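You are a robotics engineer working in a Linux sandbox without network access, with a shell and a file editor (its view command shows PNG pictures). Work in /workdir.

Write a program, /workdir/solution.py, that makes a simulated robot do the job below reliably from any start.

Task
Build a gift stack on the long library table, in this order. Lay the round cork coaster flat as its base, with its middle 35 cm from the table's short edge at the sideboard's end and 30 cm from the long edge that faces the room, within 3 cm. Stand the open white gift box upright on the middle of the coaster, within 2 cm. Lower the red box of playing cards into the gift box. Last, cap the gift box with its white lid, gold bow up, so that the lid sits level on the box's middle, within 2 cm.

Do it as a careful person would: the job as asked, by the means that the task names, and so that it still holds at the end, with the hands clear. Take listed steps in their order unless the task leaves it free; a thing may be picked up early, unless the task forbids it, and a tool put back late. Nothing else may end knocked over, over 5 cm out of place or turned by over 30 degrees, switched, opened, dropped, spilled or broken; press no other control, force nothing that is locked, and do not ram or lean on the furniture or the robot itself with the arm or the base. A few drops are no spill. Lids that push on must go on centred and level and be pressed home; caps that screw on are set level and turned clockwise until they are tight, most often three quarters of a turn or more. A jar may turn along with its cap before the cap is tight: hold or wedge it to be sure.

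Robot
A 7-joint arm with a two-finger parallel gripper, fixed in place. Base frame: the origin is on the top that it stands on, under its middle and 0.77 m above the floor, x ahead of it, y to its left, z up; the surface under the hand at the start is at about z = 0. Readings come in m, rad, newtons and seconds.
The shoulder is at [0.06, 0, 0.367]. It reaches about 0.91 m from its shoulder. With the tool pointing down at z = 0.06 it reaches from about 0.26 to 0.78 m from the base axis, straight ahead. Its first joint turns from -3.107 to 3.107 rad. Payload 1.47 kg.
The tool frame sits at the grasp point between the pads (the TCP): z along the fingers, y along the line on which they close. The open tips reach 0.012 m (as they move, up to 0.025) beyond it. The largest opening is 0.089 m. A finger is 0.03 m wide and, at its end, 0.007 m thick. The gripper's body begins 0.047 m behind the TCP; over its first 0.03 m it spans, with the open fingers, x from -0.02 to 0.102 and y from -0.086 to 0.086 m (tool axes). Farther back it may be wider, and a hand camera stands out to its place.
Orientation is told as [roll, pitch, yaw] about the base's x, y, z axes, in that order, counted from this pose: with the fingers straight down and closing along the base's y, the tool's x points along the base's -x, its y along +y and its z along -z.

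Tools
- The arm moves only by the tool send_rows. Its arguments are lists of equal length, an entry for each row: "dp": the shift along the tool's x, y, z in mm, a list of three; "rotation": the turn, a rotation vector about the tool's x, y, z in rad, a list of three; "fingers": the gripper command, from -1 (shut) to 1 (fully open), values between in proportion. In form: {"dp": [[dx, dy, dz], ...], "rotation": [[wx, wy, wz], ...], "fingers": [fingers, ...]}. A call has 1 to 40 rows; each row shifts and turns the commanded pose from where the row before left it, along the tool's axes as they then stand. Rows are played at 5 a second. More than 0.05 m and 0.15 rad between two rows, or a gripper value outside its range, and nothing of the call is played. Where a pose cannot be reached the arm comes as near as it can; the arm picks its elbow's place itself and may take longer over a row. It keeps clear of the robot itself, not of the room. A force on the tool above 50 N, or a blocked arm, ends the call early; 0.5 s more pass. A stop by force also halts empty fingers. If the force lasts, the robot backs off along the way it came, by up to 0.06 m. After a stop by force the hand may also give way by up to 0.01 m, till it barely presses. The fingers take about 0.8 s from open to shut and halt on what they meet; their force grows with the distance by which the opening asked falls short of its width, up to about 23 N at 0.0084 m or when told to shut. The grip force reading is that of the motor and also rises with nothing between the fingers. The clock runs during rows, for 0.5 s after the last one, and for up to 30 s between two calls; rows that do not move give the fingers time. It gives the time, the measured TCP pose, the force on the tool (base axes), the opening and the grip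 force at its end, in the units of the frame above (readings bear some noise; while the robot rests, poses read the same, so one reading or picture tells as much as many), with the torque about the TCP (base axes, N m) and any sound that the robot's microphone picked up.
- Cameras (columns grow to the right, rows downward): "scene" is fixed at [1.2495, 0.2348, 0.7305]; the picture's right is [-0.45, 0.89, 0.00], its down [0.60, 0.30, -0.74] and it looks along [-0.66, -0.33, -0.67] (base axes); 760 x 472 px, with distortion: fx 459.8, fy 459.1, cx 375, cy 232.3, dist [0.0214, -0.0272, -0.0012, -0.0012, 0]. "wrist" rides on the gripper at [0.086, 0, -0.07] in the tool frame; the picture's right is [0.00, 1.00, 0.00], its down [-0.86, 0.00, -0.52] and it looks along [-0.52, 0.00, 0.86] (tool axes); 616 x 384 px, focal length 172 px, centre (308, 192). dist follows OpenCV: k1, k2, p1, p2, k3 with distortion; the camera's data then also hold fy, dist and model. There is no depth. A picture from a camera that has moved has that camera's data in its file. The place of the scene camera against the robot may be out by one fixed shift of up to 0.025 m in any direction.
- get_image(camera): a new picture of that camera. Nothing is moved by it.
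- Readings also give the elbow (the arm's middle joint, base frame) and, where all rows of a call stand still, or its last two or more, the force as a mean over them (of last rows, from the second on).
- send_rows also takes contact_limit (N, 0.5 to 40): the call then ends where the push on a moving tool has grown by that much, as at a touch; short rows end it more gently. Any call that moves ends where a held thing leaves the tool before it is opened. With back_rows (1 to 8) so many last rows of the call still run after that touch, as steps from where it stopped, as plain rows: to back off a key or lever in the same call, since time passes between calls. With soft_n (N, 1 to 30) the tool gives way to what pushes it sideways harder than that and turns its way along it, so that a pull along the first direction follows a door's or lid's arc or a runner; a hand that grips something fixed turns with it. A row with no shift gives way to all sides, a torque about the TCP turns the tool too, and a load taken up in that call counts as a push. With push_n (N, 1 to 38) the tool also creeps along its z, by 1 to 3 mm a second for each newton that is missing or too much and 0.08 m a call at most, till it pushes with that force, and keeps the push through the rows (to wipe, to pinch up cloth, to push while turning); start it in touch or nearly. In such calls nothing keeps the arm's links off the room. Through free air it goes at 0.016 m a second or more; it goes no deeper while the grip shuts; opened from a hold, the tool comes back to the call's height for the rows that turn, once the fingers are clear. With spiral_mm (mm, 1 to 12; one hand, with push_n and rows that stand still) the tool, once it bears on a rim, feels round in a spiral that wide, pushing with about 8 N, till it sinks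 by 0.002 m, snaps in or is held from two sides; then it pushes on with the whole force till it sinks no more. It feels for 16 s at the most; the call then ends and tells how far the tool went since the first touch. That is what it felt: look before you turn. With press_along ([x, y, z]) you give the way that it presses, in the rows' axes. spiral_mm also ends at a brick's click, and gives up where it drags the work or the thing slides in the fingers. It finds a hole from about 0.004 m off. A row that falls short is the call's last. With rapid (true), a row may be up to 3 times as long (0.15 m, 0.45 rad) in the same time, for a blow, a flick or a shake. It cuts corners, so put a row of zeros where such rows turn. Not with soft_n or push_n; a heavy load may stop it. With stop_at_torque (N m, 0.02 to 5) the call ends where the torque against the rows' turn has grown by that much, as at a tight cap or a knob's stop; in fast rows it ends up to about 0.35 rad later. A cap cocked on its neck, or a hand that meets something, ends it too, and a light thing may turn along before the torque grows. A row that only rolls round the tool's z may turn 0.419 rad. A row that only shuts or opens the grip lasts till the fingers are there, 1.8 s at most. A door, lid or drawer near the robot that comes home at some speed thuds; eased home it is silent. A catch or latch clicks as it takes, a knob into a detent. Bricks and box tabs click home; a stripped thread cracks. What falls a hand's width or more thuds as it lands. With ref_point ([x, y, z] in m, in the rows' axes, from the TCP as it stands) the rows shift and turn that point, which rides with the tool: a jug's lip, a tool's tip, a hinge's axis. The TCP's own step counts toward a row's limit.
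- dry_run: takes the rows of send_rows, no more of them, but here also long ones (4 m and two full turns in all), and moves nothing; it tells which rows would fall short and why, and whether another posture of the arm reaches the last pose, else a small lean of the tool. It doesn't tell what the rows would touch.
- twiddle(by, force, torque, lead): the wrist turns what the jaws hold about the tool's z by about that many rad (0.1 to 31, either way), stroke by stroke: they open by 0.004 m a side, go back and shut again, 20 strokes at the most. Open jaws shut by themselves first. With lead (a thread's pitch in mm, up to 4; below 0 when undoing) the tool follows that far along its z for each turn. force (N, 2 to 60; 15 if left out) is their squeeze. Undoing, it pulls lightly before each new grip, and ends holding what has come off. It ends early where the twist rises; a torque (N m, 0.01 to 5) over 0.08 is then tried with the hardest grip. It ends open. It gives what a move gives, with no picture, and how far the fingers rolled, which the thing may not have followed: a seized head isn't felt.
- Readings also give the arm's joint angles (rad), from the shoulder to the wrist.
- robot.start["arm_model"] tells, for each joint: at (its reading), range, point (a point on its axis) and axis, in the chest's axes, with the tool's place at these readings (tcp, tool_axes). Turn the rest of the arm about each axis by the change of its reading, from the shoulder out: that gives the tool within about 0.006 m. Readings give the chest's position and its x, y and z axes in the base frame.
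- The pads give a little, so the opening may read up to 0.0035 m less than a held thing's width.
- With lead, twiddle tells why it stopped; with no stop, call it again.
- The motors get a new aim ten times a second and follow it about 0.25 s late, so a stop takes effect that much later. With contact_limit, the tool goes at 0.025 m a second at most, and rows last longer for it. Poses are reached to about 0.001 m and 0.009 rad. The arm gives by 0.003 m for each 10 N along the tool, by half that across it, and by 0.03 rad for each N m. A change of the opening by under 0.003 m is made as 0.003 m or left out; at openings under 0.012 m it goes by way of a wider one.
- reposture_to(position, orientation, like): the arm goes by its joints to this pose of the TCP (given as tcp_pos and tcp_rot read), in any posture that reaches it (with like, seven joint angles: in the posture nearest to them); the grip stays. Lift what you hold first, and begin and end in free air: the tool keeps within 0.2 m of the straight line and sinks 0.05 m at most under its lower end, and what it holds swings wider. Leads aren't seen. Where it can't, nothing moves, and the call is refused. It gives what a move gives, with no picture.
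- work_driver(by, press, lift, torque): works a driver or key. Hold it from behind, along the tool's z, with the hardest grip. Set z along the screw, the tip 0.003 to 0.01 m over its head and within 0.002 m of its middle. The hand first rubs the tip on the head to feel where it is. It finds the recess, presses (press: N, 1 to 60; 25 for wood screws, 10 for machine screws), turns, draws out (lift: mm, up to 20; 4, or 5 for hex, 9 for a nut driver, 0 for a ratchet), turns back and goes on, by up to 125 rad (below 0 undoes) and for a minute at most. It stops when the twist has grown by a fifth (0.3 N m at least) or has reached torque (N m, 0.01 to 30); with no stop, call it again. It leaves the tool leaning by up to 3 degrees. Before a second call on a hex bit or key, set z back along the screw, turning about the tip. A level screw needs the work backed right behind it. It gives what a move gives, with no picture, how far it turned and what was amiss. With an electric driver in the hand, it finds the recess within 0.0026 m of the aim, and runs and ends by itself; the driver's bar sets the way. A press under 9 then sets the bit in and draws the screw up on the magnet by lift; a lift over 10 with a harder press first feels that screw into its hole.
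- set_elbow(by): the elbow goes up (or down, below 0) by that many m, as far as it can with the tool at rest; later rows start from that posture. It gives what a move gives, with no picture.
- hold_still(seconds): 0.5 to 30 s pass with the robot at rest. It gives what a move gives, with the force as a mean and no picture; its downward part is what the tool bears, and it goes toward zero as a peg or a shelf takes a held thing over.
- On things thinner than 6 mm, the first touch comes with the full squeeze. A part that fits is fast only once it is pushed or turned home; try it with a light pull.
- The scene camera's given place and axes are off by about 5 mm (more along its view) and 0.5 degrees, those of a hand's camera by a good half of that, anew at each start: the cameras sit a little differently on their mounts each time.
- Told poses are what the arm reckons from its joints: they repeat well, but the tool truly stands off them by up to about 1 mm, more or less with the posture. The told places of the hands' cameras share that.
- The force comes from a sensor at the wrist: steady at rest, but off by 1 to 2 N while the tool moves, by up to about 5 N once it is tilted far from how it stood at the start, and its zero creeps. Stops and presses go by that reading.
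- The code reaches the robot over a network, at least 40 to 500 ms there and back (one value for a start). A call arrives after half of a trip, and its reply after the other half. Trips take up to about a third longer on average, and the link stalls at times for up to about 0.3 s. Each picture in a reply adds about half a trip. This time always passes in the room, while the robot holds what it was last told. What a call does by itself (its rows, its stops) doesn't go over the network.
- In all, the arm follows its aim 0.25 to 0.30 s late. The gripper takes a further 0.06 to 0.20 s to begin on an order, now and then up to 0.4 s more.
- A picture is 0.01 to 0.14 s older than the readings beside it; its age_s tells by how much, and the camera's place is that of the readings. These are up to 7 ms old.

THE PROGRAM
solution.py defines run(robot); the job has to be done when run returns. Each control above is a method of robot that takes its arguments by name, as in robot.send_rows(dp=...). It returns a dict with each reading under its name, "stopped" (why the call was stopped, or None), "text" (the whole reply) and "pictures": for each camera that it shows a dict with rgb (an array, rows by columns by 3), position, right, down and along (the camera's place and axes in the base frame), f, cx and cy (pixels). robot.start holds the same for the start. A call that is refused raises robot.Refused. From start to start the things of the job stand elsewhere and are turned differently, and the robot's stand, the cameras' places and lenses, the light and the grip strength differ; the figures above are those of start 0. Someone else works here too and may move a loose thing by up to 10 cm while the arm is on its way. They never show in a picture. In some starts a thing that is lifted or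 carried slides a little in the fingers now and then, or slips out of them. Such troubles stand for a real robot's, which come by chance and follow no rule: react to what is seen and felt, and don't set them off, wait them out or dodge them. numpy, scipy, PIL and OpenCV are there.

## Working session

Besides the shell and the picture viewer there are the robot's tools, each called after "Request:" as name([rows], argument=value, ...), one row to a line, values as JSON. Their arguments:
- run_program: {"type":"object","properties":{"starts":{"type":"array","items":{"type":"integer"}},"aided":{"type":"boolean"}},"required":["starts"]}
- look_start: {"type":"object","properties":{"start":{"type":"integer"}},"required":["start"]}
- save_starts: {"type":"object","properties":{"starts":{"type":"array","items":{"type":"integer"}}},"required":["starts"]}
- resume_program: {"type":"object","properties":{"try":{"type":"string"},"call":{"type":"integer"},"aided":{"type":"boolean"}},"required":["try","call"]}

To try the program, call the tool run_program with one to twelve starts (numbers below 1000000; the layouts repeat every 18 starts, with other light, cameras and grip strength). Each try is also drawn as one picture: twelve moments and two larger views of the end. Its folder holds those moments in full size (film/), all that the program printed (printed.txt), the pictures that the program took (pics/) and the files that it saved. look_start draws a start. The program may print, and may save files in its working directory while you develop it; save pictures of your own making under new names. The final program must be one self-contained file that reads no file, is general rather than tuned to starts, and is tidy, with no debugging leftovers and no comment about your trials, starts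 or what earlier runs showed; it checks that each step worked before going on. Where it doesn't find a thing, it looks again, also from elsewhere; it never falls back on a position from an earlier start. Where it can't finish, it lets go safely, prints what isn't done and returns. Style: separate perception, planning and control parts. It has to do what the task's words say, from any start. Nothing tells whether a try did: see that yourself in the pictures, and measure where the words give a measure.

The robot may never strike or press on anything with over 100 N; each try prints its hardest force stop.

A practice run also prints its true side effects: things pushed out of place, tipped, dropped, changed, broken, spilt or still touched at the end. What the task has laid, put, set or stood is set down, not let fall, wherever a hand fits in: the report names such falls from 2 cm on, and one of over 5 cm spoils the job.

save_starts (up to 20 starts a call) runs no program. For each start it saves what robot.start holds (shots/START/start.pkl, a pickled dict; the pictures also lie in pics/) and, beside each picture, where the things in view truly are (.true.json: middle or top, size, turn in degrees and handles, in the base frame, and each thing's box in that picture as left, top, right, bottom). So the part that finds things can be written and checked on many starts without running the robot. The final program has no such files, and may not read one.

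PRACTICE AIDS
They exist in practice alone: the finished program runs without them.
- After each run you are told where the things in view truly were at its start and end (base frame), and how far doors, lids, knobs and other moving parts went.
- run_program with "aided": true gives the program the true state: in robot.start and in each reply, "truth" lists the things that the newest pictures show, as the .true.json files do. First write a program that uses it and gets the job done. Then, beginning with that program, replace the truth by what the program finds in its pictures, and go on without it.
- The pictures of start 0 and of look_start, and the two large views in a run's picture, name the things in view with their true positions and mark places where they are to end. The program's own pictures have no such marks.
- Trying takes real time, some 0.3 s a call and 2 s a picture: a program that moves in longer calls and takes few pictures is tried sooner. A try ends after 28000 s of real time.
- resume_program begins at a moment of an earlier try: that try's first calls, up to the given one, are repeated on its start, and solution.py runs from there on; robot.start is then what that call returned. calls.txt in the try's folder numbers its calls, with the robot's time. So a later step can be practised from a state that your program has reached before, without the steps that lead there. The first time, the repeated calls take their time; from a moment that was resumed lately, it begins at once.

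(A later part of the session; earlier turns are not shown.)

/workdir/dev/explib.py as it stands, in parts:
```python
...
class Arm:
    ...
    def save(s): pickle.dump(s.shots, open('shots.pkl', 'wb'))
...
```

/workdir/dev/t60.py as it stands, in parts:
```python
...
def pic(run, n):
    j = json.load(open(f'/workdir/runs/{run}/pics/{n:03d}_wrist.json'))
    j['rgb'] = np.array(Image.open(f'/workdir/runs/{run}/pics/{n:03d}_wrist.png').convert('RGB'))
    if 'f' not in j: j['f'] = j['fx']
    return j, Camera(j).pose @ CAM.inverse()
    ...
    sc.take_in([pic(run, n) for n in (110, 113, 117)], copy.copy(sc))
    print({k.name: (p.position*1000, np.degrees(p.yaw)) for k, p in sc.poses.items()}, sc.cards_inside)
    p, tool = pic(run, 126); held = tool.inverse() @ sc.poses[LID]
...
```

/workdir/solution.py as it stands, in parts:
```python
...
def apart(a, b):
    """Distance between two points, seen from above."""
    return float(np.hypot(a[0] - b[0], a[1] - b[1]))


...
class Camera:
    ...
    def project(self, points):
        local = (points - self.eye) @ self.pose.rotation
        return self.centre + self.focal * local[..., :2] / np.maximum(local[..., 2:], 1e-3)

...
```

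Request:
run_program(starts=[60,138,139,140,141,142,143,150,151,152,154,155])

```text
start 60: the program ran to its end; ended at 298 s after 134 calls; force stops 0; side effects: none; picture: runs/031_start60/film.png
truly, at the start (base frame, m): coaster middle [0.735, 0.094, 0.003], turned -137.0 degrees; left part of the library table top [0.67, -0.2, 0.0], turned 0.0 degrees; gift box middle [0.797, -0.125, 0.049], turned -98.0 degrees; pack of cards middle [0.477, -0.191, 0.01], turned -3.0 degrees; box lid middle [0.724, -0.361, 0.026], turned -88.0 degrees
truly, at the end (base frame, m): left part of the library table top [0.67, -0.2, 0.0], turned 0.0 degrees; gift box middle [0.596, -0.099, 0.055], turned -120.0 degrees; box lid middle [0.596, -0.098, 0.103], turned -29.0 degrees
truly, parts that move: spray bottle trigger turns from 0 (shut) to 20 (open) degrees: -0 at the start, -0 to -0 on the way, -0 at the end; radio tuning knob turns from 0 (shut) to 270 (open) degrees: 0 at the start, 0 to 0 on the way, 0 at the end; radio volume knob turns from 0 (shut) to 270 (open) degrees: 0 at the start, 0 to 0 on the way, 0 at the end
The gift stack is built.

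start 138: the program ran to its end; ended at 362 s after 165 calls; force stops 0; side effects: none; picture: runs/031_start138/film.png
truly, at the start (base frame, m): coaster middle [0.55, 0.14, 0.003], turned 0.0 degrees; left part of the library table top [0.67, -0.15, 0.0], turned 0.0 degrees; gift box middle [0.845, -0.006, 0.049], turned 11.0 degrees; pack of cards middle [0.663, -0.163, 0.01], turned 168.0 degrees; box lid middle [0.811, -0.297, 0.026], turned 174.0 degrees
truly, at the end (base frame, m): left part of the library table top [0.67, -0.15, 0.0], turned 0.0 degrees; gift box middle [0.6, -0.052, 0.055], turned 16.0 degrees; box lid middle [0.6, -0.052, 0.103], turned -164.0 degrees
truly, parts that move: spray bottle trigger turns from 0 (shut) to 20 (open) degrees: -0 at the start, -0 to -0 on the way, -0 at the end; radio tuning knob turns from 0 (shut) to 270 (open) degrees: 0 at the start, 0 to 0 on the way, 0 at the end; radio volume knob turns from 0 (shut) to 270 (open) degrees: 0 at the start, 0 to 0 on the way, 0 at the end
The gift stack is built.

start 139: the program ran to its end; ended at 383 s after 189 calls; force stops 0; side effects: none; picture: runs/031_start139/film.png
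truly, at the start (base frame, m): coaster middle [0.422, 0.133, 0.003], turned 5.0 degrees; left part of the library table top [0.67, -0.2, 0.0], turned 0.0 degrees; gift box middle [0.786, 0.06, 0.049], turned 106.0 degrees; pack of cards middle [0.607, -0.274, 0.01], turned 3.0 degrees; box lid middle [0.81, -0.319, 0.026], turned 7.0 degrees
truly, at the end (base frame, m): left part of the library table top [0.67, -0.2, 0.0], turned 0.0 degrees; gift box middle [0.601, -0.102, 0.055], turned 92.0 degrees; box lid middle [0.601, -0.102, 0.103], turned 92.0 degrees
truly, parts that move: spray bottle trigger turns from 0 (shut) to 20 (open) degrees: -0 at the start, -0 to -0 on the way, -0 at the end; radio tuning knob turns from 0 (shut) to 270 (open) degrees: 0 at the start, 0 to 0 on the way, 0 at the end; radio volume knob turns from 0 (shut) to 270 (open) degrees: 0 at the start, 0 to 0 on the way, 0 at the end
Setback: a move was stopped: stopped in row 4: the held thing left the tool; the commanded pose is now the measured one.
The gift stack is built.

start 140: the program ran to its end; ended at 373 s after 176 calls; force stops 0; side effects: none; picture: runs/031_start140/film.png
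truly, at the start (base frame, m): coaster middle [0.388, 0.08, 0.003], turned 22.0 degrees; left part of the library table top [0.62, -0.25, 0.0], turned 0.0 degrees; gift box middle [0.779, -0.115, 0.049], turned -73.0 degrees; pack of cards middle [0.492, -0.336, 0.01], turned 158.0 degrees; box lid middle [0.687, -0.332, 0.026], turned -98.0 degrees; jar candle middle [0.15, -0.21, 0.045], turned 180.0 degrees; water bowl middle [0.3, -0.39, 0.034], turned 180.0 degrees
truly, at the end (base frame, m): left part of the library table top [0.62, -0.25, 0.0], turned 0.0 degrees; gift box middle [0.546, -0.155, 0.055], turned -104.0 degrees; box lid middle [0.546, -0.155, 0.103], turned -104.0 degrees
truly, parts that move: spray bottle trigger turns from 0 (shut) to 20 (open) degrees: -0 at the start, -0 to -0 on the way, -0 at the end; radio tuning knob turns from 0 (shut) to 270 (open) degrees: 0 at the start, 0 to 0 on the way, 0 at the end; radio volume knob turns from 0 (shut) to 270 (open) degrees: 0 at the start, 0 to 0 on the way, 0 at the end
Setback: the hand met something on its way down.
The gift stack is built.

start 141: the program ran to its end; ended at 413 s after 187 calls; force stops 0; side effects: none; picture: runs/031_start141/film.png
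truly, at the start (base frame, m): coaster middle [0.426, 0.51, 0.003], turned 153.0 degrees; left part of the library table top [0.615, 0.261, 0.0], turned 45.0 degrees; gift box middle [0.608, 0.428, 0.049], turned -115.0 degrees; pack of cards middle [0.436, 0.102, 0.01], turned 48.0 degrees; box lid middle [0.828, 0.271, 0.026], turned 64.0 degrees; water bowl middle [0.488, -0.064, 0.034], turned -135.0 degrees
truly, at the end (base frame, m): gift box middle [0.5, 0.282, 0.055], turned -165.0 degrees; box lid middle [0.5, 0.282, 0.103], turned 15.0 degrees
truly, parts that move: spray bottle trigger turns from 0 (shut) to 20 (open) degrees: -0 at the start, -0 to -0 on the way, -0 at the end; radio tuning knob turns from 0 (shut) to 270 (open) degrees: 0 at the start, 0 to 0 on the way, 0 at the end; radio volume knob turns from 0 (shut) to 270 (open) degrees: 0 at the start, 0 to 0 on the way, 0 at the end
The gift stack is built.

start 142: the program ran to its end; ended at 534 s after 241 calls; force stops 0; side effects: none; picture: runs/031_start142/film.png
truly, at the start (base frame, m): coaster middle [0.437, 0.41, 0.003], turned 15.0 degrees; left part of the library table top [0.615, 0.261, 0.0], turned 45.0 degrees; gift box middle [0.566, 0.583, 0.049], turned 98.0 degrees; pack of cards middle [0.649, 0.083, 0.01], turned -152.0 degrees; box lid middle [0.829, 0.346, 0.026], turned 22.0 degrees; jar candle middle [0.255, -0.042, 0.045], turned -135.0 degrees; water bowl middle [0.488, -0.064, 0.034], turned -135.0 degrees; spray bottle trigger middle [0.7, -0.132, 0.225], turned to -0.0 degrees (shut 0.0, open 20.0)
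truly, at the end (base frame, m): gift box middle [0.501, 0.274, 0.055], turned 45.0 degrees; box lid middle [0.501, 0.275, 0.103], turned -45.0 degrees
truly, parts that move: spray bottle trigger turns from 0 (shut) to 20 (open) degrees: -0 at the start, -0 to -0 on the way, -0 at the end; radio tuning knob turns from 0 (shut) to 270 (open) degrees: 0 at the start, 0 to 0 on the way, 0 at the end; radio volume knob turns from 0 (shut) to 270 (open) degrees: 0 at the start, 0 to 0 on the way, 0 at the end
Setback: a move was stopped: stopped in row 9: the held thing left the tool; the commanded pose is now the measured one.
Setback: a move was stopped: stopped in row 10: the held thing left the tool; the commanded pose is now the measured one.
Setback: a move was stopped: stopped in row 13: the held thing left the tool; the commanded pose is now the measured one.
Setback: a move was stopped: stopped in row 7: the held thing left the tool; the commanded pose is now the measured one.
The gift stack is built.

start 143: the program ran to its end; ended at 612 s after 294 calls; force stops 0; side effects: none; picture: runs/031_start143/film.png
truly, at the start (base frame, m): coaster middle [0.355, -0.036, 0.003], turned -133.0 degrees; left part of the library table top [0.62, -0.25, 0.0], turned 0.0 degrees; gift box middle [0.828, -0.106, 0.049], turned 110.0 degrees; pack of cards middle [0.404, -0.241, 0.01], turned -2.0 degrees; box lid middle [0.773, -0.342, 0.026], turned 10.0 degrees
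truly, at the end (base frame, m): left part of the library table top [0.62, -0.25, 0.0], turned 0.0 degrees; gift box middle [0.549, -0.152, 0.055], turned 61.0 degrees; box lid middle [0.55, -0.152, 0.103], turned -30.0 degrees
truly, parts that move: spray bottle trigger turns from 0 (shut) to 20 (open) degrees: -0 at the start, -0 to -0 on the way, -0 at the end; radio tuning knob turns from 0 (shut) to 270 (open) degrees: 0 at the start, 0 to 0 on the way, 0 at the end; radio volume knob turns from 0 (shut) to 270 (open) degrees: 0 at the start, 0 to 0 on the way, 0 at the end
Setback: a move was stopped: stopped in row 4: the held thing left the tool; the commanded pose is now the measured one.
Setback: a move was stopped: stopped in row 6: the held thing left the tool; the commanded pose is now the measured one.
Setback: a move was stopped: stopped in row 4: the held thing left the tool; the commanded pose is now the measured one.
The gift stack is built.

start 150: the program ran to its end; ended at 273 s after 132 calls; force stops 0; side effects: none; picture: runs/031_start150/film.png
truly, at the start (base frame, m): coaster middle [0.735, 0.094, 0.003], turned -137.0 degrees; left part of the library table top [0.67, -0.2, 0.0], turned 0.0 degrees; gift box middle [0.797, -0.125, 0.049], turned -98.0 degrees; pack of cards middle [0.477, -0.191, 0.01], turned -3.0 degrees; box lid middle [0.724, -0.361, 0.026], turned -88.0 degrees; jar candle middle [0.2, -0.16, 0.045], turned 180.0 degrees
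truly, at the end (base frame, m): left part of the library table top [0.67, -0.2, 0.0], turned 0.0 degrees; gift box middle [0.603, -0.092, 0.055], turned -89.0 degrees; box lid middle [0.603, -0.092, 0.103], turned 91.0 degrees
truly, parts that move: spray bottle trigger turns from 0 (shut) to 20 (open) degrees: -0 at the start, -0 to -0 on the way, -0 at the end; radio tuning knob turns from 0 (shut) to 270 (open) degrees: 0 at the start, 0 to 0 on the way, 0 at the end; radio volume knob turns from 0 (shut) to 270 (open) degrees: 0 at the start, 0 to 0 on the way, 0 at the end
Setback: the coaster met something on its way.
The gift stack is built.

start 151: the program ran to its end; ended at 427 s after 186 calls; force stops 0; side effects: none; picture: runs/031_start151/film.png
truly, at the start (base frame, m): coaster middle [0.445, 0.015, 0.003], turned -1.0 degrees; left part of the library table top [0.67, -0.25, 0.0], turned 0.0 degrees; gift box middle [0.79, -0.021, 0.049], turned -170.0 degrees; pack of cards middle [0.609, -0.426, 0.01], turned -30.0 degrees; box lid middle [0.853, -0.291, 0.026], turned 127.0 degrees; jar candle middle [0.2, -0.21, 0.045], turned 180.0 degrees
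truly, at the end (base frame, m): left part of the library table top [0.67, -0.25, 0.0], turned 0.0 degrees; gift box middle [0.598, -0.152, 0.055], turned 165.0 degrees; box lid middle [0.598, -0.152, 0.103], turned 165.0 degrees
truly, parts that move: spray bottle trigger turns from 0 (shut) to 20 (open) degrees: -0 at the start, -0 to -0 on the way, -0 at the end; radio tuning knob turns from 0 (shut) to 270 (open) degrees: 0 at the start, 0 to 0 on the way, 0 at the end; radio volume knob turns from 0 (shut) to 270 (open) degrees: 0 at the start, 0 to 0 on the way, 0 at the end
Setback: a move was stopped: stopped in row 6: the held thing left the tool; the commanded pose is now the measured one.
The gift stack is built.

start 152: the program ran to its end; ended at 267 s after 133 calls; force stops 0; side effects: none; picture: runs/031_start152/film.png
truly, at the start (base frame, m): coaster middle [0.45, -0.06, 0.003], turned -139.0 degrees; left part of the library table top [0.62, -0.25, 0.0], turned 0.0 degrees; gift box middle [0.779, 0.026, 0.049], turned -67.0 degrees; pack of cards middle [0.373, -0.231, 0.01], turned -83.0 degrees; box lid middle [0.761, -0.199, 0.026], turned 82.0 degrees; spray bottle trigger middle [0.402, -0.588, 0.225], turned to -0.0 degrees (shut 0.0, open 20.0); water bowl middle [0.3, -0.39, 0.034], turned 180.0 degrees
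truly, at the end (base frame, m): left part of the library table top [0.62, -0.25, 0.0], turned 0.0 degrees; gift box middle [0.548, -0.155, 0.055], turned -134.0 degrees; box lid middle [0.548, -0.155, 0.103], turned -134.0 degrees
truly, parts that move: spray bottle trigger turns from 0 (shut) to 20 (open) degrees: -0 at the start, -0 to -0 on the way, -0 at the end; radio tuning knob turns from 0 (shut) to 270 (open) degrees: 0 at the start, 0 to 0 on the way, 0 at the end; radio volume knob turns from 0 (shut) to 270 (open) degrees: 0 at the start, 0 to 0 on the way, 0 at the end
The gift stack is built.

start 154: the program ran to its end; ended at 451 s after 215 calls; force stops 0; side effects: none; picture: runs/031_start154/film.png
truly, at the start (base frame, m): coaster middle [0.545, 0.074, 0.003], turned 155.0 degrees; left part of the library table top [0.67, -0.15, 0.0], turned 0.0 degrees; gift box middle [0.755, 0.158, 0.049], turned 41.0 degrees; pack of cards middle [0.672, -0.307, 0.01], turned -131.0 degrees; box lid middle [0.856, -0.067, 0.026], turned -54.0 degrees; water bowl middle [0.35, -0.29, 0.034], turned 180.0 degrees; spray bottle trigger middle [0.452, -0.488, 0.225], turned to -0.0 degrees (shut 0.0, open 20.0); jar candle middle [0.2, -0.11, 0.045], turned 180.0 degrees; spray bottle middle [0.42, -0.47, 0.135], turned 150.0 degrees; pillar candle middle [0.17, -0.29, 0.06], turned 180.0 degrees; radio tuning knob middle [0.648, -0.397, 0.056], turned to 0.0 degrees (shut 0.0, open 270.0)
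truly, at the end (base frame, m): gift box middle [0.599, -0.056, 0.055], turned -15.0 degrees; box lid middle [0.599, -0.056, 0.103], turned -15.0 degrees
truly, parts that move: spray bottle trigger turns from 0 (shut) to 20 (open) degrees: -0 at the start, -0 to -0 on the way, -0 at the end; radio tuning knob turns from 0 (shut) to 270 (open) degrees: 0 at the start, 0 to 0 on the way, 0 at the end; radio volume knob turns from 0 (shut) to 270 (open) degrees: 0 at the start, 0 to 0 on the way, 0 at the end
Setback: a move was stopped: stopped in row 3: the held thing left the tool; the commanded pose is now the measured one.
Setback: a move was stopped: stopped in row 6: the held thing left the tool; the commanded pose is now the measured one.
The gift stack is built.

start 155: the program ran to its end; ended at 268 s after 135 calls; force stops 0; side effects: none; picture: runs/031_start155/film.png
truly, at the start (base frame, m): coaster middle [0.482, 0.103, 0.003], turned 178.0 degrees; left part of the library table top [0.67, -0.2, 0.0], turned 0.0 degrees; gift box middle [0.746, 0.011, 0.049], turned 167.0 degrees; pack of cards middle [0.549, -0.357, 0.01], turned 149.0 degrees; box lid middle [0.793, -0.217, 0.026], turned -26.0 degrees
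truly, at the end (base frame, m): left part of the library table top [0.67, -0.2, 0.0], turned 0.0 degrees; gift box middle [0.602, -0.101, 0.055], turned 167.0 degrees; box lid middle [0.601, -0.101, 0.103], turned -13.0 degrees
truly, parts that move: spray bottle trigger turns from 0 (shut) to 20 (open) degrees: -0 at the start, -0 to -0 on the way, -0 at the end; radio tuning knob turns from 0 (shut) to 270 (open) degrees: 0 at the start, 0 to 0 on the way, 0 at the end; radio volume knob turns from 0 (shut) to 270 (open) degrees: 0 at the start, 0 to 0 on the way, 0 at the end
The gift stack is built.
```

```bash
cd /workdir/dev; cat > sheet.py <<'EOF'
from t60 import *
ends = {60:(.596,-.099),138:(.6,-.052),139:(.601,-.102),140:(.546,-.155),141:(.5,.282),142:(.501,.274),143:(.549,-.152),150:(.603,-.092),151:(.598,-.152),152:(.548,-.155),154:(.599,-.056),155:(.602,-.101)}
tiles = []
for s, xy in ends.items():
    run = f'031_start{s}'; at = np.array([*xy, 0.06])
    ns = sorted(int(f.split('/')[-1][:3]) for f in glob.glob(f'/workdir/runs/{run}/pics/*_wrist.png'))
    high = [n for n in ns[1:] if pic(run, n)[1].position[2] > 0.33]
    pair = []
    for group in (high[-6:-3], high[-3:]):
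        p = min((pic(run, n)[0] for n in group), key=lambda p: apart(p['position'], at)) if not pair else pic(run, group[1])[0]
        u, v = np.rint(Camera(p).project(at)).astype(int); im = np.pad(p['rgb'], ((60, 60), (60, 60), (0, 0)))[v + 8:v + 112, u + 8:u + 112]
        pair.append(cv2.resize(im, (156, 156), interpolation=cv2.INTER_CUBIC))
    t = np.hstack(pair).copy(); cv2.putText(t, str(s), (3, 16), 0, 0.55, (0, 0, 255), 2); tiles.append(t)
Image.fromarray(np.vstack([np.hstack(tiles[i:i + 4]) for i in (0, 4, 8)])).save('sheet031.png')
EOF
python sheet.py; cmp /workdir/solution.py /workdir/runs/031_start155/solution.py && echo same file as tried
```

```text
same file as tried
```

View /workdir/dev/sheet031.png

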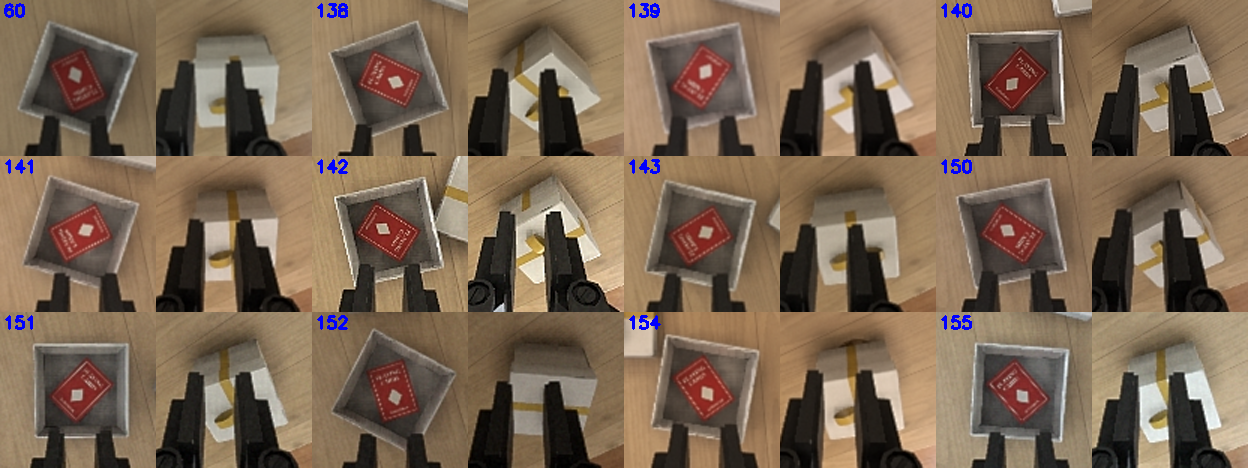

